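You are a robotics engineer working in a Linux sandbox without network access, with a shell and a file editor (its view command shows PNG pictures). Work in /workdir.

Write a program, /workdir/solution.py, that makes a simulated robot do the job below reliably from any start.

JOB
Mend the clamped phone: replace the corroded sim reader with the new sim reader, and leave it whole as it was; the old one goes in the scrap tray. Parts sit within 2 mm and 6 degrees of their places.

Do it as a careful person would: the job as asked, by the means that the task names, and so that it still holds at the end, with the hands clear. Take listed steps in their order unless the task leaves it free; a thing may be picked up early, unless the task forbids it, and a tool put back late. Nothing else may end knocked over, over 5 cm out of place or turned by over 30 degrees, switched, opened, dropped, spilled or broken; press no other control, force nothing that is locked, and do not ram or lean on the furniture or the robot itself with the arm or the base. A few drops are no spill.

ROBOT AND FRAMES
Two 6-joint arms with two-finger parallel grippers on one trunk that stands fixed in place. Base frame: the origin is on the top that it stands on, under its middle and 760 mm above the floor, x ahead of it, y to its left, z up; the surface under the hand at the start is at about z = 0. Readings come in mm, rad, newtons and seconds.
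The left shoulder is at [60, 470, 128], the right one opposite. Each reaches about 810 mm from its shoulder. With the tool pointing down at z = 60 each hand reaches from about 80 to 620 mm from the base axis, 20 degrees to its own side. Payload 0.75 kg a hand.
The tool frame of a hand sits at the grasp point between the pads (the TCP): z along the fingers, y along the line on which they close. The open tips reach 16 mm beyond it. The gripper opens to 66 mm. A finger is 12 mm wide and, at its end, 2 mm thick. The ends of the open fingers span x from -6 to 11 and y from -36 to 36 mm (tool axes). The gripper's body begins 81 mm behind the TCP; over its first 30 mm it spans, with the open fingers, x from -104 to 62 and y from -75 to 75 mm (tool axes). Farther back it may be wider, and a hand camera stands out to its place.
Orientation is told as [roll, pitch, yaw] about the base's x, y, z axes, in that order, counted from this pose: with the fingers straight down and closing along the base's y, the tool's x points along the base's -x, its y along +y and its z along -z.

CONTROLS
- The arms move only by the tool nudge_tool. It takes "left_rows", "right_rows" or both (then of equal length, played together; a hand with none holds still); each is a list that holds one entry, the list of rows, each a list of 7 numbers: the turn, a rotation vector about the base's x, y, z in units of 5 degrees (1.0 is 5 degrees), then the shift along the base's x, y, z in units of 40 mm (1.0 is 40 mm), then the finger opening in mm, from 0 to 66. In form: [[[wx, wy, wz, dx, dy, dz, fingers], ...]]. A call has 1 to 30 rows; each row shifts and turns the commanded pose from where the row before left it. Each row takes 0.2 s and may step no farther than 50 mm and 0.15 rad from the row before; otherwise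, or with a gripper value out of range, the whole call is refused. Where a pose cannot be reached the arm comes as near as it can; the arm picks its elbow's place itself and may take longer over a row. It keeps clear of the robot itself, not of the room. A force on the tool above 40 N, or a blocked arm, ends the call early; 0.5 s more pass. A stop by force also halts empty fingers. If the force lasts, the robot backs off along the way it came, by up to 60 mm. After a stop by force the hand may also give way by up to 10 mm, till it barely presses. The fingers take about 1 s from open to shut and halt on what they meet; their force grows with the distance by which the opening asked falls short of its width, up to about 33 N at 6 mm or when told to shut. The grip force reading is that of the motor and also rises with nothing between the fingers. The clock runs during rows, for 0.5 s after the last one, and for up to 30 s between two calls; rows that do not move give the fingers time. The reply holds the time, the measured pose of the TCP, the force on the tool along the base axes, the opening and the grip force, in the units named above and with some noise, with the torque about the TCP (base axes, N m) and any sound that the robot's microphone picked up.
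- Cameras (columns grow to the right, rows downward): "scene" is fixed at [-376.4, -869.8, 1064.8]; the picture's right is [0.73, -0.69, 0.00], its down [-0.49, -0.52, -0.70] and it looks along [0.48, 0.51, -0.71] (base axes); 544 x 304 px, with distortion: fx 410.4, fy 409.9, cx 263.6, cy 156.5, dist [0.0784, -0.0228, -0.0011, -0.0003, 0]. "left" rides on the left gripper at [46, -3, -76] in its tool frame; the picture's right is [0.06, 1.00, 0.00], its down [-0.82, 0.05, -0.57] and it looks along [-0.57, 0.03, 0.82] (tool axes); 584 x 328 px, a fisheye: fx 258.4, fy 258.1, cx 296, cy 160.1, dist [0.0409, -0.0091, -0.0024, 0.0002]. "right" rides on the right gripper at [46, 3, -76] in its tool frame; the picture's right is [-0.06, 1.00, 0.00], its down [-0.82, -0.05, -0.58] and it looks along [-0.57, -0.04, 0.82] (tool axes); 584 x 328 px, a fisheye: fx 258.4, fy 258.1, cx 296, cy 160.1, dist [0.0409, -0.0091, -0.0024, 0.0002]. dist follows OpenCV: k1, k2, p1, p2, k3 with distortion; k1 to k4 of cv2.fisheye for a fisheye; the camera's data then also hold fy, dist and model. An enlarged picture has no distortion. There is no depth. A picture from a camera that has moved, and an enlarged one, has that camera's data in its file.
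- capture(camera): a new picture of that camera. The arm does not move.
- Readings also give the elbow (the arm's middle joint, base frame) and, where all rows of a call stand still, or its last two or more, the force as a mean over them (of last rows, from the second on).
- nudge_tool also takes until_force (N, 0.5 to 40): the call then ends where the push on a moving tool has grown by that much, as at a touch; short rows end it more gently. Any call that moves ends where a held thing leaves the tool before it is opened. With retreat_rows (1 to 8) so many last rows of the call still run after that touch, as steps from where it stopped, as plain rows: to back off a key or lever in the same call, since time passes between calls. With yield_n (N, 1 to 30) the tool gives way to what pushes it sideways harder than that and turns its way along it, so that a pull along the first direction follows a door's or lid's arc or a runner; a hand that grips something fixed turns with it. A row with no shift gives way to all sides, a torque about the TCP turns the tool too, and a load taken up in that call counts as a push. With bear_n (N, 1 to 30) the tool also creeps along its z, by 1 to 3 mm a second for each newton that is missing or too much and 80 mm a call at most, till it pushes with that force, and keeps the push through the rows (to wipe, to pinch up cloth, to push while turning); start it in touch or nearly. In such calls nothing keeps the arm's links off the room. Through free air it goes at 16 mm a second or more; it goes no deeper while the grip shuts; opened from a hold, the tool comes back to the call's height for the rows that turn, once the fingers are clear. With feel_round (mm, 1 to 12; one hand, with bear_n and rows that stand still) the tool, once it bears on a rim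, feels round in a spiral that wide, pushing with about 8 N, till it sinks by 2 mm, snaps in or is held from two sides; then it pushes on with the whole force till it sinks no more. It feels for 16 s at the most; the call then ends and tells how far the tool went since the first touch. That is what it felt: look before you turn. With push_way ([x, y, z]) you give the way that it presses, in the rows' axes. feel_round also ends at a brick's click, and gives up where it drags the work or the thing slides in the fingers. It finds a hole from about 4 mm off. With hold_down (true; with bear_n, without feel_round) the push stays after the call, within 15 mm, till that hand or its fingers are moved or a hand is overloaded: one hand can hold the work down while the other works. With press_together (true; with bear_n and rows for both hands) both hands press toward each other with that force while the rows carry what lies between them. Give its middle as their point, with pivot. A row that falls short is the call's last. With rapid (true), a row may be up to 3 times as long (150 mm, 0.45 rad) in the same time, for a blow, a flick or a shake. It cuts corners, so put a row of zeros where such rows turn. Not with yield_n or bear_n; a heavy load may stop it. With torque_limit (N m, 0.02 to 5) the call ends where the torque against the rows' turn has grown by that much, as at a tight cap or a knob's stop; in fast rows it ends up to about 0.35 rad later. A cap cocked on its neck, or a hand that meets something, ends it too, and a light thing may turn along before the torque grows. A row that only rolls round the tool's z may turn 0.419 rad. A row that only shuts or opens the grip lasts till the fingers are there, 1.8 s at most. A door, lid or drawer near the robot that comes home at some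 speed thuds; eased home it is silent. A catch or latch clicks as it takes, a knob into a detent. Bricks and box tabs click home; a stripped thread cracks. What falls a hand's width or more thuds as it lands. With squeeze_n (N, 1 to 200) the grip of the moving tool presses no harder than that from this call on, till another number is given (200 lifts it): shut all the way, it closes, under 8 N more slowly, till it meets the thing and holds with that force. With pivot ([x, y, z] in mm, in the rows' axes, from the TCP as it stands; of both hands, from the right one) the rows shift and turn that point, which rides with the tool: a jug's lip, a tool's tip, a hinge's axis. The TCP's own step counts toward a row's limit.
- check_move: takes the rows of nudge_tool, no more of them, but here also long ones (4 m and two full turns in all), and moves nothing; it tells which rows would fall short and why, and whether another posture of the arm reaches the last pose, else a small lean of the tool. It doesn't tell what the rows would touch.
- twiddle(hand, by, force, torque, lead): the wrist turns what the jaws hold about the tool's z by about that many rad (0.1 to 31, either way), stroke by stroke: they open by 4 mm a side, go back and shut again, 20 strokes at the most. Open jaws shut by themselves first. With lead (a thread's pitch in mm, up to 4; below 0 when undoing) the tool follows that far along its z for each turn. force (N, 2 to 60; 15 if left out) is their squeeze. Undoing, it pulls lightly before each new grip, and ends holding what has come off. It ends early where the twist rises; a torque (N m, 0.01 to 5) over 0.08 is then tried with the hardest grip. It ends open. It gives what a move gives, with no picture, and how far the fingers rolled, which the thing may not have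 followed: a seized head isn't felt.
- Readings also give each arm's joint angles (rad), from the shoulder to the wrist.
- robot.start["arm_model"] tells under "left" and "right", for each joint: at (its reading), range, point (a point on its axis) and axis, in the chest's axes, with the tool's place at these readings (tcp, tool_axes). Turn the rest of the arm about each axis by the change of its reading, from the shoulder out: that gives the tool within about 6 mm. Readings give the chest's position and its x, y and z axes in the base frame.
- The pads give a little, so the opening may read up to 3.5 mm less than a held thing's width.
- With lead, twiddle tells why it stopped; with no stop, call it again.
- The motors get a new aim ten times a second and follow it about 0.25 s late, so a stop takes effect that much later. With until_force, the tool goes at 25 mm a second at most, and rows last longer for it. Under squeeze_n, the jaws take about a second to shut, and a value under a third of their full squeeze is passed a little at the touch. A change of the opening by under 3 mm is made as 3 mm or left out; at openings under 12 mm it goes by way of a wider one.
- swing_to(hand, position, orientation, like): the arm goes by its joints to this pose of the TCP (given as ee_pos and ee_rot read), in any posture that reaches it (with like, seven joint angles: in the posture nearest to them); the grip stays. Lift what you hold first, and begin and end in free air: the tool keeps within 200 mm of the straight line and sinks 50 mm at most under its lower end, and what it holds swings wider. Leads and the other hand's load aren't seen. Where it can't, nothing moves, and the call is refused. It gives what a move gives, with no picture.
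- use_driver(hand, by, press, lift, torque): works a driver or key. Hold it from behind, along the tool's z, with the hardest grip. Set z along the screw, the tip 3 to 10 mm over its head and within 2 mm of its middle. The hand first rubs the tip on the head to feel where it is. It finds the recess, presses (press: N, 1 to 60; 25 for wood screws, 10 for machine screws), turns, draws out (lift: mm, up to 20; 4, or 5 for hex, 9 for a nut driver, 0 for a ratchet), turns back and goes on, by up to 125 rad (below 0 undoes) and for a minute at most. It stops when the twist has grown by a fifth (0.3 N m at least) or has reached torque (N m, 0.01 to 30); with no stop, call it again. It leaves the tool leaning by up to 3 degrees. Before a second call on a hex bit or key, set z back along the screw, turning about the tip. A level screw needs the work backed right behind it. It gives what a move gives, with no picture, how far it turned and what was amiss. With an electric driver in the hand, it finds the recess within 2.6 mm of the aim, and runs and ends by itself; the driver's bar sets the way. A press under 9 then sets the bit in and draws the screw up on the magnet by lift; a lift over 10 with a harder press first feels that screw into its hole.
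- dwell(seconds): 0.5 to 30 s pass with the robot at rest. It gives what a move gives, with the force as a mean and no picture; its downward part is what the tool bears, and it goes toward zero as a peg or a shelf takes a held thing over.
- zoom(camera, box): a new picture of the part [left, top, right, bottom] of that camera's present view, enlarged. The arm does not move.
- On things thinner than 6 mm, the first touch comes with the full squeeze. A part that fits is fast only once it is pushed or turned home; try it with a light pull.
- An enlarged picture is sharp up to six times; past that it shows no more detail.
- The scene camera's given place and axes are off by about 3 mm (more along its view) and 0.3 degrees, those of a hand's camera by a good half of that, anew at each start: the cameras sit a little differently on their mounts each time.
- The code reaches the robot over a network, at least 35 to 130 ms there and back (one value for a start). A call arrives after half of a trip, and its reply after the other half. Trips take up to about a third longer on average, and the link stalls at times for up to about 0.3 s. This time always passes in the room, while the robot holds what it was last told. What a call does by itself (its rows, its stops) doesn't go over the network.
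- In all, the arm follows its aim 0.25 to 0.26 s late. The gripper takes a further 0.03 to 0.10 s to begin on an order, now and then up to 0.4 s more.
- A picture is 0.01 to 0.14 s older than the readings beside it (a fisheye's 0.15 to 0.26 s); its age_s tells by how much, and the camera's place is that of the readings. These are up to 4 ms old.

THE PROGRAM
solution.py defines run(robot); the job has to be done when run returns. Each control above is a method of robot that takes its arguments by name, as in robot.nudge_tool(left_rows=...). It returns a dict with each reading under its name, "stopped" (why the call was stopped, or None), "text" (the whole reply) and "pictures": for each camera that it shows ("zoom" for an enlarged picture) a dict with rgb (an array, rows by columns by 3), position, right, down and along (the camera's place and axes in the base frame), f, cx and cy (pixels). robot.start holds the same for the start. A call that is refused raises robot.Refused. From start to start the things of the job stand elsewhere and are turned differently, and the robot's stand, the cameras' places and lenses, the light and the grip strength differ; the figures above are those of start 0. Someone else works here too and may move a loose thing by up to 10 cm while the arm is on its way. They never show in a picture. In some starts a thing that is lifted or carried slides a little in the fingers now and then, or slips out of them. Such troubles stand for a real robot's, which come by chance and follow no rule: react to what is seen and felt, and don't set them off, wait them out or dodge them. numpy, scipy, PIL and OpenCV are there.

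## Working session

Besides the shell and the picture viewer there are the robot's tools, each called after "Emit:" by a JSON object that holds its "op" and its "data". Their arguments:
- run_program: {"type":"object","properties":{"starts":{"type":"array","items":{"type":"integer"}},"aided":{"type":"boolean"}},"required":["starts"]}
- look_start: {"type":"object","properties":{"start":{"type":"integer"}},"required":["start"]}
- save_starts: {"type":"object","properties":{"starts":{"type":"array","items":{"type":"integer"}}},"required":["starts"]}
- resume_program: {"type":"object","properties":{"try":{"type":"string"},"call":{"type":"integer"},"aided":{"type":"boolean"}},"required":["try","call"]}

Start 0 reads:
clock: 0.0
left_ee_pos: [318.3, 152.2, 266.7]
left_ee_rot: [0.012, 0.009, -0.004]
left_contact_force: [0.1, -0.1, 0.8]
left_moment: [0.04, -0.02, 0.02]
left_gripper_width: 65.9
left_finger_force: 0.0
left_joint angles: [0.888, 0.199, 0.0, 1.183, 0.0, 1.775, 0.883]
left_elbow: [134.0, 379.0, 410.0]
right_ee_pos: [335.3, -109.7, 220.0]
right_ee_rot: [-0.014, 0.009, 0.005]
right_contact_force: [-0.4, -0.1, 0.7]
right_moment: [-0.01, 0.03, 0.0]
right_gripper_width: 65.9
right_finger_force: 0.0
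right_joint angles: [0.92, 0.347, 0.0, 1.124, -0.002, 1.688, 0.913]
right_elbow: [156.1, -344.1, 390.0]
chest position: [0.1, -0.1, 127.9]
chest axes: [[1.0, 0.0, 0.0], [0.0, 1.0, 0.0], [0.0, 0.0, 1.0]]
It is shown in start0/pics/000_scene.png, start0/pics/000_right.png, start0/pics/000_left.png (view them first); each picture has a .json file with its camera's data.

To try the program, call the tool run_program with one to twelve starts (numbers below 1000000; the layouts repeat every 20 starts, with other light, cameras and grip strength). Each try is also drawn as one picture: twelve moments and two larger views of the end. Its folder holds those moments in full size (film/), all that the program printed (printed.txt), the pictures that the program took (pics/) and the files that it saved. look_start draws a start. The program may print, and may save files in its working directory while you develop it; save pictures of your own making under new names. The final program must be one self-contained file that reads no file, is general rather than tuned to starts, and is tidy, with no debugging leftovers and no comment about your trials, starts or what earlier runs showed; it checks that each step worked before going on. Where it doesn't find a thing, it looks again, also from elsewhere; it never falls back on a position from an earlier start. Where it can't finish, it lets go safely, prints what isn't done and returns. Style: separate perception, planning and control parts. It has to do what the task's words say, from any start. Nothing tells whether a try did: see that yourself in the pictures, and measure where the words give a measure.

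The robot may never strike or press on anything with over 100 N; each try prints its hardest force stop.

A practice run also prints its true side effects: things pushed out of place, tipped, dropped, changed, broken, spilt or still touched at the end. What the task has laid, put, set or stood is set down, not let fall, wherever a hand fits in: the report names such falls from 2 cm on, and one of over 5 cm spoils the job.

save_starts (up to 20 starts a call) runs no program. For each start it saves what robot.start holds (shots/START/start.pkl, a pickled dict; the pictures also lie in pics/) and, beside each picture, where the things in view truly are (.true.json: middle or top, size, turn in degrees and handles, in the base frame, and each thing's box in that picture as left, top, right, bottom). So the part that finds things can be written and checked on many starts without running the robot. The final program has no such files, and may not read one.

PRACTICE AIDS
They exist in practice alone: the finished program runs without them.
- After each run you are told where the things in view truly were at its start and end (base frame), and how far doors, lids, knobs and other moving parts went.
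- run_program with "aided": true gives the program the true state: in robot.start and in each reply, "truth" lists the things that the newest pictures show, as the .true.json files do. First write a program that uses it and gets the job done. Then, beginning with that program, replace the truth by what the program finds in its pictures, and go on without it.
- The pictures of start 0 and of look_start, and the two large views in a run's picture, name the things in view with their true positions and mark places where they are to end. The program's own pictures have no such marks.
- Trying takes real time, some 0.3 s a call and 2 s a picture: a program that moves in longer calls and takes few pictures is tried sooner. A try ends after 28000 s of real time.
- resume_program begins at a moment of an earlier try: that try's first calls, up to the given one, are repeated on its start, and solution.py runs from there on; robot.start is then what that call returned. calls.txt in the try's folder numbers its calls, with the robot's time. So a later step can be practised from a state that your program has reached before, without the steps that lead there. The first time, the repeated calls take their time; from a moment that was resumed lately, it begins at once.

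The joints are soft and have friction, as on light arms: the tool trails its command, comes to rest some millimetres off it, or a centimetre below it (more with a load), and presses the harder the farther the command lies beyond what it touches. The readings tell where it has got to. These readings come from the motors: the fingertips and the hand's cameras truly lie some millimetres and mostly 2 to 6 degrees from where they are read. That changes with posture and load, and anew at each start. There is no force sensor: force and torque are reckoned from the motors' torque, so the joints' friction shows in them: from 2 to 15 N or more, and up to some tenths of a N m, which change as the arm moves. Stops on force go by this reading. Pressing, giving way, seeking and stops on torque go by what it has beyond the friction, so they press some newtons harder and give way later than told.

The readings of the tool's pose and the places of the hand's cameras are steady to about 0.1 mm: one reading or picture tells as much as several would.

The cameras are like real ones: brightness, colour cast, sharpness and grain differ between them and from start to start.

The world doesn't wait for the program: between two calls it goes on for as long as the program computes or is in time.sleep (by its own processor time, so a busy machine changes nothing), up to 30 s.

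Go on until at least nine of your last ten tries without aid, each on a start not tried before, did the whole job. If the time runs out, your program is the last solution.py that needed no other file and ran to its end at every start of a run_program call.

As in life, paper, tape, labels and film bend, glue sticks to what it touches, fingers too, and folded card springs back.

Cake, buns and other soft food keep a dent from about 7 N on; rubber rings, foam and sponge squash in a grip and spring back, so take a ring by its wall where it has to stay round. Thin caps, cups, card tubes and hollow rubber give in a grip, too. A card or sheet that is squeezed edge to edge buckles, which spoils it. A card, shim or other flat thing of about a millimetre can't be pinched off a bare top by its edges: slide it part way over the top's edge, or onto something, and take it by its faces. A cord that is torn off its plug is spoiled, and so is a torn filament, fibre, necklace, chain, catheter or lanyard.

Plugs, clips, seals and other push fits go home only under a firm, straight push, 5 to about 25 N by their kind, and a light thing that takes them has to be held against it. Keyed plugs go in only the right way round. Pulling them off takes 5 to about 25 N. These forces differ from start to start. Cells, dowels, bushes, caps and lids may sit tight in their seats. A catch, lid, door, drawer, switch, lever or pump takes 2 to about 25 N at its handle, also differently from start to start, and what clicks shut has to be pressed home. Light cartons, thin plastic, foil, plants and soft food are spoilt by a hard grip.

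```bash
cd /workdir; ls -laR . | head -50; for f in start0/pics/*.json; do echo $f; cat $f; echo; done; nproc; free -g; python3 -V; pip list 2>/dev/null
```

```text
.:
total 16
drwxr-xr-x  4 agent agent 4096 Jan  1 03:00 .
drwxr-xr-x 22 root  root  4096 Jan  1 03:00 ..
drwxr-xr-x  2 agent agent 4096 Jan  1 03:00 pics
drwxr-xr-x  3 agent agent 4096 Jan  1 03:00 start0

./pics:
total 8
drwxr-xr-x 2 agent agent 4096 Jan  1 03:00 .
drwxr-xr-x 4 agent agent 4096 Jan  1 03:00 ..

./start0:
total 12
drwxr-xr-x 3 agent agent 4096 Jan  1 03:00 .
drwxr-xr-x 4 agent agent 4096 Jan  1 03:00 ..
drwxr-xr-x 2 agent agent 4096 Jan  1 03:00 pics

./start0/pics:
total 880
drwxr-xr-x 2 agent agent   4096 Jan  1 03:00 .
drwxr-xr-x 3 agent agent   4096 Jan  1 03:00 ..
-rw-r--r-- 1 agent agent    271 Jan  1  1970 000_left.json
-rw-r--r-- 1 agent agent 286067 Jan  1  1970 000_left.png
-rw-r--r-- 1 agent agent    274 Jan  1  1970 000_right.json
-rw-r--r-- 1 agent agent 304484 Jan  1  1970 000_right.png
-rw-r--r-- 1 agent agent    277 Jan  1  1970 000_scene.json
-rw-r--r-- 1 agent agent 282934 Jan  1  1970 000_scene.png
start0/pics/000_left.json
{"position": [273.1, 149.1, 342.7], "right": [-0.0561, 0.9983, 0.0136], "down": [0.822, 0.0385, 0.5681], "along": [0.5667, 0.0431, -0.8228], "f": 258.4, "cx": 296.0, "cy": 160.1, "fy": 258.1, "dist": [0.0409, -0.0091, -0.0024, 0.0002], "model": "fisheye", "age_s": 0.226}
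start0/pics/000_right.json
{"position": [290.1, -106.7, 296.3], "right": [0.055, 0.9984, -0.0138], "down": [0.8217, -0.0374, 0.5687], "along": [0.5672, -0.0427, -0.8225], "f": 258.4, "cx": 296.0, "cy": 160.1, "fy": 258.1, "dist": [0.0409, -0.0091, -0.0024, 0.0002], "model": "fisheye", "age_s": 0.239}
start0/pics/000_scene.json
{"position": [-376.4, -869.8, 1064.8], "right": [0.7282, -0.6853, 0.0], "down": [-0.4862, -0.5166, -0.7048], "along": [0.483, 0.5133, -0.7094], "f": 410.4, "cx": 263.6, "cy": 156.5, "fy": 409.9, "dist": [0.0784, -0.0228, -0.0011, -0.0003, 0], "model": "radial", "age_s": 0.126}
2
               total        used        free      shared  buff/cache   available
Mem:               3           0           3           0           0           3
Swap:              0           0           0
Python 3.13.15
```

View /workdir/start0/pics/000_scene.png

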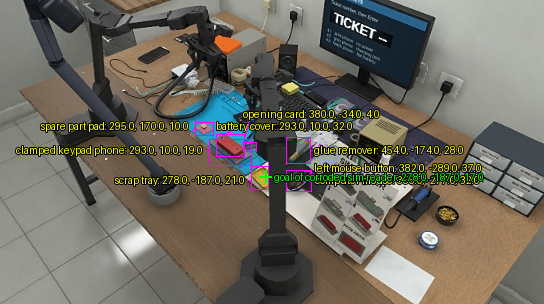

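View /workdir/start0/pics/000_right.png

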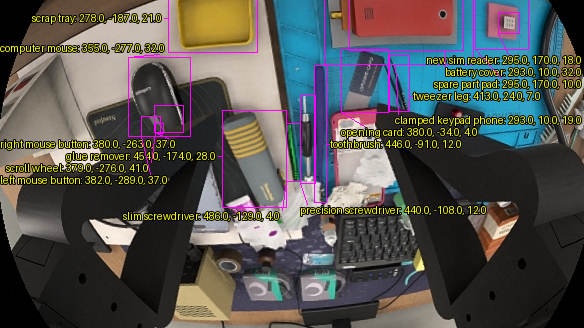

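View /workdir/start0/pics/000_left.png

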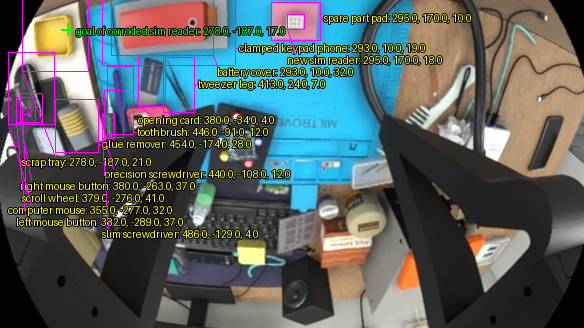

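Emit:
{"op": "save_starts", "data": {"starts": [0,1,2,3,4,5,6,7,8,9,10,11,12,13,14,15,16,17,18,19]}}

```text
shots/0: start.pkl, pics/000_scene.true.json, pics/000_right.true.json, pics/000_left.true.json
shots/1: start.pkl, pics/000_scene.true.json, pics/000_right.true.json, pics/000_left.true.json
shots/2: start.pkl, pics/000_scene.true.json, pics/000_right.true.json, pics/000_left.true.json
shots/3: start.pkl, pics/000_scene.true.json, pics/000_right.true.json, pics/000_left.true.json
shots/4: start.pkl, pics/000_scene.true.json, pics/000_right.true.json, pics/000_left.true.json
shots/5: start.pkl, pics/000_scene.true.json, pics/000_right.true.json, pics/000_left.true.json
shots/6: start.pkl, pics/000_scene.true.json, pics/000_right.true.json, pics/000_left.true.json
shots/7: start.pkl, pics/000_scene.true.json, pics/000_right.true.json, pics/000_left.true.json
shots/8: start.pkl, pics/000_scene.true.json, pics/000_right.true.json, pics/000_left.true.json
shots/9: start.pkl, pics/000_scene.true.json, pics/000_right.true.json, pics/000_left.true.json
shots/10: start.pkl, pics/000_scene.true.json, pics/000_right.true.json, pics/000_left.true.json
shots/11: start.pkl, pics/000_scene.true.json, pics/000_right.true.json, pics/000_left.true.json
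shots/12: start.pkl, pics/000_scene.true.json, pics/000_right.true.json, pics/000_left.true.json
shots/13: start.pkl, pics/000_scene.true.json, pics/000_right.true.json, pics/000_left.true.json
shots/14: start.pkl, pics/000_scene.true.json, pics/000_right.true.json, pics/000_left.true.json
shots/15: start.pkl, pics/000_scene.true.json, pics/000_right.true.json, pics/000_left.true.json
shots/16: start.pkl, pics/000_scene.true.json, pics/000_right.true.json, pics/000_left.true.json
shots/17: start.pkl, pics/000_scene.true.json, pics/000_right.true.json, pics/000_left.true.json
shots/18: start.pkl, pics/000_scene.true.json, pics/000_right.true.json, pics/000_left.true.json
shots/19: start.pkl, pics/000_scene.true.json, pics/000_right.true.json, pics/000_left.true.json
```

```bash
cd /workdir; ls shots/0 shots/0/pics; for c in scene left right; do echo == $c; python3 -c "
import json
d=json.load(open('shots/0/pics/000_$c.true.json'))
print(type(d))
for x in (d if isinstance(d,list) else d.items()): print(x)
"; done
python3 -c "
import pickle
d=pickle.load(open('shots/0/start.pkl','rb'))
for k,v in d.items():
    if k=='pictures':
        for c,p in v.items(): print(c,{a:(b if a!='rgb' else b.shape) for a,b in p.items()})
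    else: print(k,repr(v))
"
```

```text
shots/0:
pics
start.pkl

shots/0/pics:
000_left.json
000_left.png
000_left.true.json
000_right.json
000_right.png
000_right.true.json
000_scene.json
000_scene.png
000_scene.true.json
== scene
<class 'dict'>
('time_s', 0.0)
('things', [{'name': 'clamped keypad phone', 'centre': [293.0, 10.0, 19.0], 'size': [156.0, 74.0, 33.0], 'yaw': -90.0, 'tilt': 0, 'foot_top_z': [3.0, 36.0], 'box': [209, 139, 251, 165]}, {'name': 'new sim reader', 'centre': [295.0, 170.0, 18.0], 'size': [20.0, 16.0, 5.0], 'yaw': -90.0, 'tilt': 0, 'foot_top_z': [16.0, 21.0]}, {'name': 'battery cover', 'centre': [293.0, 10.0, 32.0], 'size': [112.0, 48.0, 13.0], 'yaw': -90.0, 'tilt': 0, 'foot_top_z': [25.0, 38.0], 'box': [216, 134, 244, 156]}, {'name': 'scrap tray', 'top': [278.0, -187.0, 17.0], 'size': [70.0, 50.0], 'yaw': -97.0}, {'name': 'scrap tray', 'centre': [278.0, -187.0, 21.0], 'size': [80.0, 60.0, 16.0], 'yaw': -97.0, 'tilt': 0, 'foot_top_z': [13.0, 29.0], 'box': [251, 166, 268, 189]}, {'name': 'opening card', 'centre': [380.0, -34.0, 4.0], 'size': [84.0, 30.0, 1.0], 'yaw': -20.0, 'tilt': 0, 'foot_top_z': [4.0, 5.0], 'box': [243, 142, 256, 151]}, {'name': 'glue remover', 'centre': [454.0, -174.0, 28.0], 'size': [130.0, 41.0, 28.0], 'yaw': 9.0, 'tilt': 4, 'foot_top_z': [12.0, 44.0], 'box': [286, 137, 310, 163]}, {'name': 'toothbrush', 'centre': [446.0, -91.0, 12.0], 'size': [197.0, 11.0, 12.0], 'yaw': -4.0, 'tilt': 0, 'foot_top_z': [6.0, 19.0]}, {'name': 'precision screwdriver', 'centre': [440.0, -108.0, 12.0], 'size': [120.0, 16.0, 16.0], 'yaw': -3.0, 'tilt': 0, 'foot_top_z': [4.0, 20.0]}, {'name': 'right mouse button', 'centre': [380.0, -263.0, 37.0], 'moves': 'slides', 'axis': [0.0, 0.0, -1.0], 'now': -0.0, 'shut_open': [0.0, 1.0]}, {'name': 'scroll wheel',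 'centre': [379.0, -276.0, 41.0], 'moves': 'turns', 'axis': [-0.06, 1.0, 0.0], 'pivot': [379.0, -276.0, 41.0], 'now': 0.0, 'shut_open': [0.0, 360.0]}, {'name': 'computer mouse', 'centre': [355.0, -277.0, 32.0], 'size': [98.0, 53.0, 34.0], 'yaw': 4.0, 'tilt': 0, 'foot_top_z': [15.0, 49.0], 'box': [286, 170, 311, 191]}, {'name': 'left mouse button', 'centre': [382.0, -289.0, 37.0], 'moves': 'slides', 'axis': [0.0, 0.0, -1.0], 'now': -0.0, 'shut_open': [0.0, 1.0], 'box': [302, 171, 310, 181]}, {'name': 'slim screwdriver', 'centre': [486.0, -129.0, 4.0], 'size': [135.0, 7.0, 7.0], 'yaw': 0.0, 'tilt': 0, 'foot_top_z': [0.0, 7.0]}, {'name': 'spare part pad', 'centre': [295.0, 170.0, 10.0], 'size': [56.0, 46.0, 13.0], 'yaw': -90.0, 'tilt': 0, 'foot_top_z': [3.0, 16.0], 'box': [195, 122, 213, 135]}, {'name': 'tweezer leg', 'centre': [413.0, 24.0, 7.0], 'moves': 'turns', 'axis': [-0.09, 0.14, 0.99], 'pivot': [451.0, 36.0, 9.0], 'now': -0.0, 'shut_open': [0.0, 5.0]}])
== left
<class 'dict'>
('time_s', 0.0)
('things', [{'name': 'clamped keypad phone', 'centre': [293.0, 10.0, 19.0], 'size': [156.0, 74.0, 33.0], 'yaw': -90.0, 'tilt': 0, 'foot_top_z': [3.0, 36.0], 'box': [102, -18, 235, 65]}, {'name': 'new sim reader', 'centre': [295.0, 170.0, 18.0], 'size': [20.0, 16.0, 5.0], 'yaw': -90.0, 'tilt': 0, 'foot_top_z': [16.0, 21.0], 'box': [287, 14, 304, 29]}, {'name': 'battery cover', 'centre': [293.0, 10.0, 32.0], 'size': [112.0, 48.0, 13.0], 'yaw': -90.0, 'tilt': 0, 'foot_top_z': [25.0, 38.0], 'box': [111, -5, 213, 55]}, {'name': 'scrap tray', 'top': [278.0, -187.0, 17.0], 'size': [70.0, 50.0], 'yaw': -97.0}, {'name': 'scrap tray', 'centre': [278.0, -187.0, 21.0], 'size': [80.0, 60.0, 16.0], 'yaw': -97.0, 'tilt': 0, 'foot_top_z': [13.0, 29.0], 'box': [22, -3, 88, 71]}, {'name': 'opening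 card', 'centre': [380.0, -34.0, 4.0], 'size': [84.0, 30.0, 1.0], 'yaw': -20.0, 'tilt': 0, 'foot_top_z': [4.0, 5.0], 'box': [138, 55, 165, 106]}, {'name': 'glue remover', 'centre': [454.0, -174.0, 28.0], 'size': [130.0, 41.0, 28.0], 'yaw': 9.0, 'tilt': 4, 'foot_top_z': [12.0, 44.0], 'box': [55, 99, 98, 152]}, {'name': 'toothbrush', 'centre': [446.0, -91.0, 12.0], 'size': [197.0, 11.0, 12.0], 'yaw': -4.0, 'tilt': 0, 'foot_top_z': [6.0, 19.0], 'box': [107, 66, 133, 134]}, {'name': 'precision screwdriver', 'centre': [440.0, -108.0, 12.0], 'size': [120.0, 16.0, 16.0], 'yaw': -3.0, 'tilt': 0, 'foot_top_z': [4.0, 20.0], 'box': [104, 90, 123, 137]}, {'name': 'right mouse button', 'centre': [380.0, -263.0, 37.0], 'moves': 'slides', 'axis': [0.0, 0.0, -1.0], 'now': -0.0, 'shut_open': [0.0, 1.0], 'box': [20, 93, 42, 122]}, {'name': 'scroll wheel', 'centre': [379.0, -276.0, 41.0], 'moves': 'turns', 'axis': [-0.06, 1.0, 0.0], 'pivot': [379.0, -276.0, 41.0], 'now': 0.0, 'shut_open': [0.0, 360.0], 'box': [22, 107, 30, 114]}, {'name': 'computer mouse', 'centre': [355.0, -277.0, 32.0], 'size': [98.0, 53.0, 34.0], 'yaw': 4.0, 'tilt': 0, 'foot_top_z': [15.0, 49.0], 'box': [8, 52, 54, 124]}, {'name': 'left mouse button', 'centre': [382.0, -289.0, 37.0], 'moves': 'slides', 'axis': [0.0, 0.0, -1.0], 'now': -0.0, 'shut_open': [0.0, 1.0], 'box': [16, 97, 35, 122]}, {'name': 'slim screwdriver', 'centre': [486.0, -129.0, 4.0], 'size': [135.0, 7.0, 7.0], 'yaw': 0.0, 'tilt': 0, 'foot_top_z': [0.0, 7.0], 'box': [102, 113, 114, 138]}, {'name': 'spare part pad', 'centre': [295.0, 170.0, 10.0], 'size': [56.0, 46.0, 13.0], 'yaw': -90.0, 'tilt': 0, 'foot_top_z': [3.0, 16.0], 'box': [271, 2, 320, 40]}, {'name': 'tweezer leg', 'centre': [413.0, 24.0, 7.0], 'moves': 'turns', 'axis': [-0.09, 0.14, 0.99], 'pivot':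 [451.0, 36.0, 9.0], 'now': -0.0, 'shut_open': [0.0, 5.0], 'box': [163, 57, 194, 112]}])
== right
<class 'dict'>
('time_s', 0.0)
('things', [{'name': 'clamped keypad phone', 'centre': [293.0, 10.0, 19.0], 'size': [156.0, 74.0, 33.0], 'yaw': -90.0, 'tilt': 0, 'foot_top_z': [3.0, 36.0], 'box': [324, -35, 473, 64]}, {'name': 'new sim reader', 'centre': [295.0, 170.0, 18.0], 'size': [20.0, 16.0, 5.0], 'yaw': -90.0, 'tilt': 0, 'foot_top_z': [16.0, 21.0], 'box': [498, 12, 519, 33]}, {'name': 'battery cover', 'centre': [293.0, 10.0, 32.0], 'size': [112.0, 48.0, 13.0], 'yaw': -90.0, 'tilt': 0, 'foot_top_z': [25.0, 38.0], 'box': [349, -23, 463, 50]}, {'name': 'scrap tray', 'top': [278.0, -187.0, 17.0], 'size': [70.0, 50.0], 'yaw': -97.0}, {'name': 'scrap tray', 'centre': [278.0, -187.0, 21.0], 'size': [80.0, 60.0, 16.0], 'yaw': -97.0, 'tilt': 0, 'foot_top_z': [13.0, 29.0], 'box': [168, -13, 257, 52]}, {'name': 'opening card', 'centre': [380.0, -34.0, 4.0], 'size': [84.0, 30.0, 1.0], 'yaw': -20.0, 'tilt': 0, 'foot_top_z': [4.0, 5.0], 'box': [341, 49, 388, 112]}, {'name': 'glue remover', 'centre': [454.0, -174.0, 28.0], 'size': [130.0, 41.0, 28.0], 'yaw': 9.0, 'tilt': 4, 'foot_top_z': [12.0, 44.0], 'box': [222, 110, 286, 207]}, {'name': 'toothbrush', 'centre': [446.0, -91.0, 12.0], 'size': [197.0, 11.0, 12.0], 'yaw': -4.0, 'tilt': 0, 'foot_top_z': [6.0, 19.0], 'box': [314, 65, 326, 202]}, {'name': 'precision screwdriver', 'centre': [440.0, -108.0, 12.0], 'size': [120.0, 16.0, 16.0], 'yaw': -3.0, 'tilt': 0, 'foot_top_z': [4.0, 20.0], 'box': [300, 95, 315, 183]}, {'name': 'right mouse button', 'centre': [380.0, -263.0, 37.0], 'moves': 'slides', 'axis': [0.0, 0.0, -1.0], 'now': -0.0, 'shut_open': [0.0, 1.0], 'box': [154, 105, 183, 132]}, {'name': 'scroll wheel', 'centre': [379.0, -276.0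, 41.0], 'moves': 'turns', 'axis': [-0.06, 1.0, 0.0], 'pivot': [379.0, -276.0, 41.0], 'now': 0.0, 'shut_open': [0.0, 360.0], 'box': [155, 123, 163, 133]}, {'name': 'computer mouse', 'centre': [355.0, -277.0, 32.0], 'size': [98.0, 53.0, 34.0], 'yaw': 4.0, 'tilt': 0, 'foot_top_z': [15.0, 49.0], 'box': [128, 57, 190, 136]}, {'name': 'left mouse button', 'centre': [382.0, -289.0, 37.0], 'moves': 'slides', 'axis': [0.0, 0.0, -1.0], 'now': -0.0, 'shut_open': [0.0, 1.0], 'box': [141, 116, 160, 136]}, {'name': 'slim screwdriver', 'centre': [486.0, -129.0, 4.0], 'size': [135.0, 7.0, 7.0], 'yaw': 0.0, 'tilt': 0, 'foot_top_z': [0.0, 7.0], 'box': [286, 123, 300, 181]}, {'name': 'spare part pad', 'centre': [295.0, 170.0, 10.0], 'size': [56.0, 46.0, 13.0], 'yaw': -90.0, 'tilt': 0, 'foot_top_z': [3.0, 16.0], 'box': [475, -7, 528, 49]}, {'name': 'tweezer leg', 'centre': [413.0, 24.0, 7.0], 'moves': 'turns', 'axis': [-0.09, 0.14, 0.99], 'pivot': [451.0, 36.0, 9.0], 'now': -0.0, 'shut_open': [0.0, 5.0], 'box': [389, 55, 409, 111]}])
stopped None
text 'clock: 0.0\nleft_ee_pos: [318.3, 152.2, 266.7]\nleft_ee_rot: [0.012, 0.009, -0.004]\nleft_contact_force: [0.1, -0.1, 0.8]\nleft_moment: [0.04, -0.02, 0.02]\nleft_gripper_width: 65.9\nleft_finger_force: 0.0\nleft_joint angles: [0.888, 0.199, 0.0, 1.183, 0.0, 1.775, 0.883]\nleft_elbow: [134.0, 379.0, 410.0]\nright_ee_pos: [335.3, -109.7, 220.0]\nright_ee_rot: [-0.014, 0.009, 0.005]\nright_contact_force: [-0.4, -0.1, 0.7]\nright_moment: [-0.01, 0.03, 0.0]\nright_gripper_width: 65.9\nright_finger_force: 0.0\nright_joint angles: [0.92, 0.347, 0.0, 1.124, -0.002, 1.688, 0.913]\nright_elbow: [156.1, -344.1, 390.0]\nchest position: [0.1, -0.1, 127.9]\nchest axes: [[1.0, 0.0, 0.0], [0.0, 1.0, 0.0], [0.0, 0.0, 1.0]]'
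clock 0.0
left_ee_pos [318.3, 152.2, 266.7]
left_ee_rot [0.012, 0.009, -0.004]
left_contact_force [0.1, -0.1, 0.8]
left_moment [0.04, -0.02, 0.02]
left_gripper_width 65.9
left_finger_force 0.0
left_joint angles [0.888, 0.199, 0.0, 1.183, 0.0, 1.775, 0.883]
left_elbow [134.0, 379.0, 410.0]
right_ee_pos [335.3, -109.7, 220.0]
right_ee_rot [-0.014, 0.009, 0.005]
right_contact_force [-0.4, -0.1, 0.7]
right_moment [-0.01, 0.03, 0.0]
right_gripper_width 65.9
right_finger_force 0.0
right_joint angles [0.92, 0.347, 0.0, 1.124, -0.002, 1.688, 0.913]
right_elbow [156.1, -344.1, 390.0]
chest position [0.1, -0.1, 127.9]
chest axes [[1.0, 0.0, 0.0], [0.0, 1.0, 0.0], [0.0, 0.0, 1.0]]
scene {'position': array([-376.4, -869.8, 1064.8]), 'right': array([ 0.7282, -0.6853,  0.    ]), 'down': array([-0.4862, -0.5166, -0.7048]), 'along': array([ 0.483 ,  0.5133, -0.7094]), 'f': 410.4, 'cx': 263.6, 'cy': 156.5, 'fy': 409.9, 'dist': array([ 0.0784, -0.0228, -0.0011, -0.0003,  0.    ]), 'model': 'radial', 'age_s': 0.126, 'rgb': (304, 544, 3)}
right {'position': array([ 290.1, -106.7,  296.3]), 'right': array([ 0.055 ,  0.9984, -0.0138]), 'down': array([ 0.8217, -0.0374,  0.5687]), 'along': array([ 0.5672, -0.0427, -0.8225]), 'f': 258.4, 'cx': 296.0, 'cy': 160.1, 'fy': 258.1, 'dist': array([ 0.0409, -0.0091, -0.0024,  0.0002]), 'model': 'fisheye', 'age_s': 0.239, 'rgb': (328, 584, 3)}
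left {'position': array([273.1, 149.1, 342.7]), 'right': array([-0.0561,  0.9983,  0.0136]), 'down': array([0.822 , 0.0385, 0.5681]), 'along': array([ 0.5667,  0.0431, -0.8228]), 'f': 258.4, 'cx': 296.0, 'cy': 160.1, 'fy': 258.1, 'dist': array([ 0.0409, -0.0091, -0.0024,  0.0002]), 'model': 'fisheye', 'age_s': 0.226, 'rgb': (328, 584, 3)}
arm_model {'left': {'at': [0.88802, 0.19967, 0.0, 1.18298, -0.00017, 1.77448, 0.88366], 'range': [[-3.05433, 3.05433], [-1.81514, 1.22173], [0.0, 0.0], [0.03491, 3.10669], [-3.05433, 3.05433], [-1.8326, 2.19911], [-3.05433, 3.05433]], 'point': [[60.0, 470.0, -48.0], [60.0, 470.0, 0.0], [60.0, 470.0, 0.0], [134.4, 378.6, 282.3], [258.3, 226.1, 319.7], [320.3, 149.9, 338.4], [319.3, 151.2, 233.6]], 'axis': [[0.0, 0.0, -1.0], [0.7758, 0.631, 0.0], [0.0, 0.0, 0.0], [0.7758, 0.631, 0.0], [-0.6199, 0.7621, -0.187], [0.7758, 0.631, 0.0001], [0.0097, -0.0121, 0.9999]], 'slides': [False, False, False, False, False, False, False], 'tcp': [318.5, 152.3, 138.7], 'tool_axes': [[-1.0, 0.0034, 0.0089], [0.0035, 0.9999, 0.012], [-0.0089, 0.0121, -0.9999]]}, 'right': {'at': [0.91909, 0.3475, 0.0, 1.12399, -0.00175, 1.68704, 0.91316], 'range': [[-3.05433, 3.05433], [-1.81514, 1.22173], [0.0, 0.0], [0.03491, 3.10669], [-3.05433, 3.05433], [-1.8326, 2.19911], [-3.05433, 3.05433]], 'point': [[60.0, -470.0, -48.0], [60.0, -470.0, 0.0], [60.0, -470.0, 0.0], [155.9, -344.3, 261.8], [276.6, -186.0, 281.6], [337.0, -106.9, 291.6], [336.1, -108.4, 186.8]], 'axis': [[0.0, 0.0, 1.0], [-0.795, 0.6066, 0.0], [0.0, 0.0, 0.0], [-0.795, 0.6066, 0.0], [0.6036, 0.7911, 0.0991], [-0.7949, 0.6067, -0.0017], [-0.0089, -0.0145, -0.9999]], 'slides': [False, False, False, False, False, False, False], 'tcp': [335.3, -109.8, 91.8], 'tool_axes': [[-1.0, -0.0049, 0.0082], [-0.005,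 0.9999, -0.0145], [-0.0082, -0.0145, -0.9999]]}}
```

```bash
python3 -c "
import numpy,scipy,cv2,PIL
print(numpy.__version__,scipy.__version__,cv2.__version__,PIL.__version__)
try:
    import matplotlib; print(matplotlib.__version__)
except Exception as e: print(e)
"; which gcc g++ cc; lscpu | head -20
```

```text
2.3.5 1.16.1 4.12.0 12.3.0
No module named 'matplotlib'which: no gcc in (/usr/local/sbin:/usr/local/bin:/usr/sbin:/usr/bin:/sbin:/bin)
which: no g++ in (/usr/local/sbin:/usr/local/bin:/usr/sbin:/usr/bin:/sbin:/bin)
which: no cc in (/usr/local/sbin:/usr/local/bin:/usr/sbin:/usr/bin:/sbin:/bin)
bash: lscpu: command not found
```

```bash
cd /workdir; python3 -c "
import json,pickle
for s in range(20):
    seen={}
    for c in ['scene','left','right']:
        d=json.load(open(f'shots/{s}/pics/000_{c}.true.json'))
        for t in d['things']:
            if 'centre' in t: seen[t['name']]=t
    st=pickle.load(open(f'shots/{s}/start.pkl','rb'))
    print(s, st['left_ee_pos'], st['right_ee_pos'], st['arm_model']['left']['point'][0], st['chest position'], st['pictures']['scene']['position'])
    for n,t in seen.items():
        if any(k in n for k in ['phone','sim','batt','scrap','spare']): print('   ',n,t['centre'],t.get('size'),t.get('yaw'),t.get('foot_top_z'))
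    print('    others:',[n for n in seen if not any(k in n for k in ['phone','sim','batt','scrap','spare'])])
"
python3 -c "
import cv2,numpy as np
for c in ['scene','left','right']:
    ims=[cv2.imread(f'shots/{s}/pics/000_{c}.png') for s in range(20)]
    for k in range(2):
        a=ims[k*10:k*10+10]+[np.zeros_like(ims[0])]*2
        cv2.imwrite(f'pics/m_{c}{k}.png',np.vstack([np.hstack(a[i*3:i*3+3]) for i in range(4)]))
"
```

```text
0 [318.3, 152.2, 266.7] [335.3, -109.7, 220.0] [60.0, 470.0, -48.0] [0.1, -0.1, 127.9] [-376.4 -869.8 1064.8]
    clamped keypad phone [293.0, 10.0, 19.0] [156.0, 74.0, 33.0] -90.0 [3.0, 36.0]
    new sim reader [295.0, 170.0, 18.0] [20.0, 16.0, 5.0] -90.0 [16.0, 21.0]
    battery cover [293.0, 10.0, 32.0] [112.0, 48.0, 13.0] -90.0 [25.0, 38.0]
    scrap tray [278.0, -187.0, 21.0] [80.0, 60.0, 16.0] -97.0 [13.0, 29.0]
    spare part pad [295.0, 170.0, 10.0] [56.0, 46.0, 13.0] -90.0 [3.0, 16.0]
    others: ['opening card', 'glue remover', 'toothbrush', 'precision screwdriver', 'right mouse button', 'scroll wheel', 'computer mouse', 'left mouse button', 'slim screwdriver', 'tweezer leg']
1 [333.8, 113.7, 220.0] [321.6, -143.3, 221.2] [60.0, 470.0, -48.0] [-0.0, -0.0, 127.9] [-626.7  650.4  448.6]
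    clamped keypad phone [343.0, 10.0, 19.0] [156.0, 74.0, 33.0] -90.0 [3.0, 36.0]
    new sim reader [345.0, 170.0, 18.0] [20.0, 16.0, 5.0] -90.0 [16.0, 21.0]
    battery cover [343.0, 10.0, 32.0] [112.0, 48.0, 13.0] -90.0 [25.0, 38.0]
    scrap tray [323.0, -189.0, 21.0] [80.0, 60.0, 16.0] -90.0 [13.0, 29.0]
    spare part pad [345.0, 170.0, 10.0] [56.0, 46.0, 13.0] -90.0 [3.0, 16.0]
    others: ['right mouse button', 'computer mouse', 'magnet pin', 'silicone work mat', 'glue remover', 'opening card', 'tweezer leg', 'precision screwdriver', 'toothbrush', 'tweezers']
2 [323.8, 139.2, 220.2] [328.7, -127.1, 220.2] [60.0, 470.0, -48.0] [0.1, -0.2, 127.9] [-298.6  359.2  619.8]
    clamped keypad phone [343.0, 10.0, 19.0] [156.0, 74.0, 33.0] -90.0 [3.0, 36.0]
    new sim reader [345.0, 170.0, 18.0] [20.0, 16.0, 5.0] -90.0 [16.0, 21.0]
    battery cover [343.0, 10.0, 32.0] [112.0, 48.0, 13.0] -90.0 [25.0, 38.0]
    scrap tray [331.0, -182.0, 21.0] [80.0, 60.0, 16.0] -92.0 [13.0, 29.0]
    spare part pad [345.0, 170.0, 10.0] [56.0, 46.0, 13.0] -90.0 [3.0, 16.0]
    others: ['right mouse button', 'magnet pin', 'computer mouse', 'opening card', 'silicone work mat', 'glue remover', 'toothbrush', 'precision screwdriver', 'tweezer leg']
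3 [344.8, 69.5, 219.1] [328.4, -257.6, 221.5] [60.0, 470.0, -48.0] [0.1, 0.0, 127.9] [-492.8  711.7  541.1]
    clamped keypad phone [293.0, -40.0, 19.0] [156.0, 74.0, 33.0] -90.0 [3.0, 36.0]
    new sim reader [295.0, 120.0, 18.0] [20.0, 16.0, 5.0] -90.0 [16.0, 21.0]
    battery cover [293.0, -40.0, 32.0] [112.0, 48.0, 13.0] -90.0 [25.0, 38.0]
    scrap tray [280.0, -238.0, 21.0] [80.0, 60.0, 16.0] -90.0 [13.0, 29.0]
    spare part pad [295.0, 120.0, 10.0] [56.0, 46.0, 13.0] -90.0 [3.0, 16.0]
    phone mainboard [461.0, 48.0, 16.0] [46.0, 70.0, 2.0] -86.0 [15.0, 17.0]
    others: ['right mouse button', 'scroll wheel', 'computer mouse', 'left mouse button', 'magnet pin', 'silicone work mat', 'glue remover']
4 [326.6, 132.1, 248.7] [321.1, -145.4, 220.8] [60.0, 470.0, -48.0] [-0.1, -0.1, 128.1] [-516.6  709.6  551.7]
    clamped keypad phone [343.0, 10.0, 19.0] [156.0, 74.0, 33.0] -90.0 [3.0, 36.0]
    new sim reader [345.0, 170.0, 18.0] [20.0, 16.0, 5.0] -90.0 [16.0, 21.0]
    battery cover [343.0, 10.0, 32.0] [112.0, 48.0, 13.0] -90.0 [25.0, 38.0]
    scrap tray [330.0, -188.0, 21.0] [80.0, 60.0, 16.0] -90.0 [13.0, 29.0]
    spare part pad [345.0, 170.0, 10.0] [56.0, 46.0, 13.0] -90.0 [3.0, 16.0]
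    others: ['right mouse button', 'computer mouse', 'left mouse button', 'opening card', 'glue remover', 'precision screwdriver', 'toothbrush', 'magnet pin', 'silicone work mat', 'slim screwdriver']
5 [349.4, 44.9, 218.9] [347.2, -231.8, 221.2] [60.0, 470.0, -48.0] [0.0, -0.2, 128.1] [-529.7  588.3  572.4]
    clamped keypad phone [343.0, -90.0, 19.0] [156.0, 74.0, 33.0] -90.0 [3.0, 36.0]
    new sim reader [345.0, 70.0, 18.0] [20.0, 16.0, 5.0] -90.0 [16.0, 21.0]
    battery cover [343.0, -90.0, 32.0] [112.0, 48.0, 13.0] -90.0 [25.0, 38.0]
    scrap tray [330.0, -288.0, 21.0] [80.0, 60.0, 16.0] -90.0 [13.0, 29.0]
    spare part pad [345.0, 70.0, 10.0] [56.0, 46.0, 13.0] -90.0 [3.0, 16.0]
    others: ['magnet pin', 'right mouse button', 'scroll wheel', 'silicone work mat', 'opening card', 'computer mouse', 'glue remover', 'left mouse button', 'toothbrush', 'precision screwdriver']
6 [325.3, 135.3, 220.1] [315.3, -158.2, 220.9] [60.0, 470.0, -48.0] [-0.1, -0.1, 128.2] [-190.6  420.7  660. ]
    clamped keypad phone [343.0, 10.0, 19.0] [156.0, 74.0, 33.0] -90.0 [3.0, 36.0]
    new sim reader [345.0, 170.0, 18.0] [20.0, 16.0, 5.0] -90.0 [16.0, 21.0]
    battery cover [343.0, 10.0, 32.0] [112.0, 48.0, 13.0] -90.0 [25.0, 38.0]
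    scrap tray [319.0, -191.0, 21.0] [80.0, 60.0, 16.0] -89.0 [13.0, 29.0]
    spare part pad [345.0, 170.0, 10.0] [56.0, 46.0, 13.0] -90.0 [3.0, 16.0]
    others: ['right mouse button', 'computer mouse', 'scroll wheel', 'magnet pin', 'left mouse button', 'silicone work mat', 'glue remover', 'opening card', 'tweezer leg']
7 [320.8, 146.0, 219.9] [334.5, -111.0, 219.9] [60.0, 470.0, -48.0] [-0.1, -0.2, 128.0] [-235.9  324.5  718.6]
    clamped keypad phone [343.0, 10.0, 19.0] [156.0, 74.0, 33.0] -90.0 [3.0, 36.0]
    new sim reader [345.0, 170.0, 18.0] [20.0, 16.0, 5.0] -90.0 [16.0, 21.0]
    battery cover [343.0, 10.0, 32.0] [112.0, 48.0, 13.0] -90.0 [25.0, 38.0]
    spare part pad [345.0, 170.0, 10.0] [56.0, 46.0, 13.0] -90.0 [3.0, 16.0]
    scrap tray [335.0, -188.0, 21.0] [80.0, 60.0, 16.0] -98.0 [13.0, 29.0]
    others: ['opening card', 'right mouse button', 'magnet pin', 'computer mouse', 'silicone work mat', 'glue remover', 'toothbrush', 'precision screwdriver', 'tweezer leg']
8 [314.8, 160.3, 273.6] [316.7, -155.0, 220.6] [60.0, 470.0, -48.0] [-0.0, 0.1, 128.1] [-208.2  271.2  799.6]
    clamped keypad phone [343.0, 10.0, 19.0] [156.0, 74.0, 33.0] -90.0 [3.0, 36.0]
    new sim reader [345.0, 170.0, 18.0] [20.0, 16.0, 5.0] -90.0 [16.0, 21.0]
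    battery cover [343.0, 10.0, 32.0] [112.0, 48.0, 13.0] -90.0 [25.0, 38.0]
    scrap tray [319.0, -191.0, 21.0] [80.0, 60.0, 16.0] -89.0 [13.0, 29.0]
    spare part pad [345.0, 170.0, 10.0] [56.0, 46.0, 13.0] -90.0 [3.0, 16.0]
    others: ['right mouse button', 'computer mouse', 'scroll wheel', 'left mouse button', 'glue remover', 'opening card', 'precision screwdriver', 'toothbrush', 'slim screwdriver', 'magnet pin']
9 [333.3, 114.1, 220.0] [313.3, -163.8, 288.7] [60.0, 470.0, -48.0] [0.0, 0.1, 128.0] [-277.1  303.2  652.6]
    clamped keypad phone [343.0, -40.0, 19.0] [156.0, 74.0, 33.0] -90.0 [3.0, 36.0]
    new sim reader [345.0, 120.0, 18.0] [20.0, 16.0, 5.0] -90.0 [16.0, 21.0]
    battery cover [343.0, -40.0, 32.0] [112.0, 48.0, 13.0] -90.0 [25.0, 38.0]
    spare part pad [345.0, 120.0, 10.0] [56.0, 46.0, 13.0] -90.0 [3.0, 16.0]
    phone mainboard [511.0, 48.0, 16.0] [46.0, 70.0, 2.0] -86.0 [15.0, 17.0]
    scrap tray [334.0, -236.0, 21.0] [80.0, 60.0, 16.0] -85.0 [13.0, 29.0]
    others: ['magnet pin', 'silicone work mat', 'hot air hose', 'tweezer leg', 'tweezers', 'board holder plate']
10 [320.3, 149.0, 262.1] [326.9, -131.5, 220.3] [60.0, 470.0, -48.0] [-0.0, -0.1, 128.1] [-287.   501.9  444.1]
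    clamped keypad phone [293.0, 10.0, 19.0] [156.0, 74.0, 33.0] -90.0 [3.0, 36.0]
    new sim reader [295.0, 170.0, 18.0] [20.0, 16.0, 5.0] -90.0 [16.0, 21.0]
    battery cover [293.0, 10.0, 32.0] [112.0, 48.0, 13.0] -90.0 [25.0, 38.0]
    scrap tray [280.0, -188.0, 21.0] [80.0, 60.0, 16.0] -90.0 [13.0, 29.0]
    spare part pad [295.0, 170.0, 10.0] [56.0, 46.0, 13.0] -90.0 [3.0, 16.0]
    others: ['right mouse button', 'glue remover', 'scroll wheel', 'opening card', 'precision screwdriver', 'toothbrush', 'computer mouse', 'left mouse button', 'slim screwdriver', 'magnet pin']
11 [324.2, 137.7, 220.4] [313.0, -163.0, 221.1] [60.0, 470.0, -48.0] [0.1, -0.0, 128.1] [925.2 461.6 421.6]
    clamped keypad phone [293.0, 10.0, 19.0] [156.0, 74.0, 33.0] -90.0 [3.0, 36.0]
    new sim reader [295.0, 170.0, 18.0] [20.0, 16.0, 5.0] -90.0 [16.0, 21.0]
    battery cover [293.0, 10.0, 32.0] [112.0, 48.0, 13.0] -90.0 [25.0, 38.0]
    scrap tray [271.0, -189.0, 21.0] [80.0, 60.0, 16.0] -92.0 [13.0, 29.0]
    spare part pad [295.0, 170.0, 10.0] [56.0, 46.0, 13.0] -90.0 [3.0, 16.0]
    phone mainboard [461.0, 98.0, 16.0] [46.0, 70.0, 2.0] -86.0 [15.0, 17.0]
    others: ['right mouse button', 'scroll wheel', 'magnet pin', 'computer mouse', 'silicone work mat', 'left mouse button', 'glue remover']
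12 [339.1, 95.3, 219.5] [291.2, -200.3, 276.2] [60.0, 470.0, -48.0] [-0.1, -0.1, 127.9] [-213.7  492.5  345.2]
    clamped keypad phone [343.0, -40.0, 19.0] [156.0, 74.0, 33.0] -90.0 [3.0, 36.0]
    new sim reader [345.0, 120.0, 18.0] [20.0, 16.0, 5.0] -90.0 [16.0, 21.0]
    battery cover [343.0, -40.0, 32.0] [112.0, 48.0, 13.0] -90.0 [25.0, 38.0]
    spare part pad [345.0, 120.0, 10.0] [56.0, 46.0, 13.0] -90.0 [3.0, 16.0]
    scrap tray [335.0, -233.0, 21.0] [80.0, 60.0, 16.0] -93.0 [13.0, 29.0]
    phone mainboard [511.0, 48.0, 16.0] [46.0, 70.0, 2.0] -86.0 [15.0, 17.0]
    others: ['magnet pin', 'silicone work mat', 'tweezer leg', 'tweezers', 'opening card', 'board holder plate']
13 [315.9, 156.8, 220.9] [310.4, -166.7, 241.7] [60.0, 470.0, -48.0] [0.0, 0.0, 128.1] [-287.3  339.1  657.6]
    clamped keypad phone [343.0, 10.0, 19.0] [156.0, 74.0, 33.0] -90.0 [3.0, 36.0]
    new sim reader [345.0, 170.0, 18.0] [20.0, 16.0, 5.0] -90.0 [16.0, 21.0]
    battery cover [343.0, 10.0, 32.0] [112.0, 48.0, 13.0] -90.0 [25.0, 38.0]
    spare part pad [345.0, 170.0, 10.0] [56.0, 46.0, 13.0] -90.0 [3.0, 16.0]
    scrap tray [330.0, -188.0, 21.0] [80.0, 60.0, 16.0] -90.0 [13.0, 29.0]
    phone mainboard [511.0, 98.0, 16.0] [46.0, 70.0, 2.0] -86.0 [15.0, 17.0]
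    others: ['right mouse button', 'scroll wheel', 'computer mouse', 'magnet pin', 'left mouse button', 'silicone work mat', 'glue remover', 'hot air hose']
14 [346.2, 66.1, 219.2] [359.7, -212.2, 220.9] [60.0, 470.0, -48.0] [-0.0, 0.2, 127.9] [-541.6  650.1  518.2]
    clamped keypad phone [343.0, -40.0, 19.0] [156.0, 74.0, 33.0] -90.0 [3.0, 36.0]
    new sim reader [345.0, 120.0, 18.0] [20.0, 16.0, 5.0] -90.0 [16.0, 21.0]
    battery cover [343.0, -40.0, 32.0] [112.0, 48.0, 13.0] -90.0 [25.0, 38.0]
    scrap tray [333.0, -234.0, 21.0] [80.0, 60.0, 16.0] -87.0 [13.0, 29.0]
    spare part pad [345.0, 120.0, 10.0] [56.0, 46.0, 13.0] -90.0 [3.0, 16.0]
    others: ['right mouse button', 'scroll wheel', 'computer mouse', 'left mouse button', 'magnet pin', 'glue remover', 'silicone work mat', 'precision screwdriver', 'toothbrush', 'opening card']
15 [345.4, 70.3, 219.4] [362.9, -205.5, 220.3] [60.0, 470.0, -48.0] [-0.0, 0.3, 128.2] [-272.2  344.5  636.8]
    clamped keypad phone [293.0, -40.0, 19.0] [156.0, 74.0, 33.0] -90.0 [3.0, 36.0]
    new sim reader [295.0, 120.0, 18.0] [20.0, 16.0, 5.0] -90.0 [16.0, 21.0]
    battery cover [293.0, -40.0, 32.0] [112.0, 48.0, 13.0] -90.0 [25.0, 38.0]
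    scrap tray [280.0, -238.0, 21.0] [80.0, 60.0, 16.0] -90.0 [13.0, 29.0]
    spare part pad [295.0, 120.0, 10.0] [56.0, 46.0, 13.0] -90.0 [3.0, 16.0]
    others: ['right mouse button', 'magnet pin', 'glue remover', 'scroll wheel', 'silicone work mat', 'remover speed button', 'left mouse button', 'precision screwdriver', 'computer mouse']
16 [370.5, 192.2, 220.9] [316.1, -157.6, 260.3] [60.0, 470.0, -48.0] [0.0, -0.1, 128.0] [-150.9  339.3  777.2]
    clamped keypad phone [343.0, 10.0, 19.0] [156.0, 74.0, 33.0] -90.0 [3.0, 36.0]
    new sim reader [345.0, 170.0, 18.0] [20.0, 16.0, 5.0] -90.0 [16.0, 21.0]
    battery cover [343.0, 10.0, 32.0] [112.0, 48.0, 13.0] -90.0 [25.0, 38.0]
    spare part pad [345.0, 170.0, 10.0] [56.0, 46.0, 13.0] -90.0 [3.0, 16.0]
    scrap tray [319.0, -187.0, 21.0] [80.0, 60.0, 16.0] -85.0 [13.0, 29.0]
    phone mainboard [511.0, 98.0, 16.0] [46.0, 70.0, 2.0] -86.0 [15.0, 17.0]
    others: ['magnet pin', 'silicone work mat', 'hot air hose', 'right mouse button', 'scroll wheel', 'computer mouse', 'left mouse button']
17 [314.1, 161.0, 255.7] [312.9, -162.6, 221.3] [60.0, 470.0, -48.0] [-0.0, 0.1, 127.8] [-292.3  325.5  665.7]
    clamped keypad phone [343.0, 10.0, 19.0] [156.0, 74.0, 33.0] -90.0 [3.0, 36.0]
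    new sim reader [345.0, 170.0, 18.0] [20.0, 16.0, 5.0] -90.0 [16.0, 21.0]
    battery cover [343.0, 10.0, 32.0] [112.0, 48.0, 13.0] -90.0 [25.0, 38.0]
    scrap tray [330.0, -188.0, 21.0] [80.0, 60.0, 16.0] -90.0 [13.0, 29.0]
    spare part pad [345.0, 170.0, 10.0] [56.0, 46.0, 13.0] -90.0 [3.0, 16.0]
    others: ['right mouse button', 'computer mouse', 'left mouse button', 'glue remover', 'opening card', 'precision screwdriver', 'toothbrush', 'magnet pin', 'silicone work mat', 'slim screwdriver']
18 [335.3, 108.3, 220.1] [331.5, -119.6, 220.0] [60.0, 470.0, -48.0] [0.2, -0.1, 127.9] [-242.1  493.8  456.3]
    clamped keypad phone [343.0, 10.0, 19.0] [156.0, 74.0, 33.0] -90.0 [3.0, 36.0]
    new sim reader [345.0, 170.0, 18.0] [20.0, 16.0, 5.0] -90.0 [16.0, 21.0]
    battery cover [343.0, 10.0, 32.0] [112.0, 48.0, 13.0] -90.0 [25.0, 38.0]
    scrap tray [330.0, -188.0, 21.0] [80.0, 60.0, 16.0] -90.0 [13.0, 29.0]
    spare part pad [345.0, 170.0, 10.0] [56.0, 46.0, 13.0] -90.0 [3.0, 16.0]
    others: ['magnet pin', 'silicone work mat', 'right mouse button', 'opening card', 'computer mouse', 'tweezer leg', 'glue remover', 'tweezers', 'toothbrush', 'precision screwdriver']
19 [369.8, 192.4, 220.8] [368.2, -195.4, 220.6] [60.0, 470.0, -48.0] [-0.1, -0.0, 128.1] [-229.3  342.7  706.7]
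    clamped keypad phone [343.0, 10.0, 19.0] [156.0, 74.0, 33.0] -90.0 [3.0, 36.0]
    new sim reader [345.0, 170.0, 18.0] [20.0, 16.0, 5.0] -90.0 [16.0, 21.0]
    battery cover [343.0, 10.0, 32.0] [112.0, 48.0, 13.0] -90.0 [25.0, 38.0]
    scrap tray [330.0, -188.0, 21.0] [80.0, 60.0, 16.0] -90.0 [13.0, 29.0]
    spare part pad [345.0, 170.0, 10.0] [56.0, 46.0, 13.0] -90.0 [3.0, 16.0]
    others: ['right mouse button', 'scroll wheel', 'computer mouse', 'left mouse button', 'glue remover', 'magnet pin', 'hot air hose', 'silicone work mat', 'precision screwdriver']
```

```bash
cd /workdir; ls pics
```

```text
m_left0.png
m_left1.png
m_right0.png
m_right1.png
m_scene0.png
m_scene1.png
```

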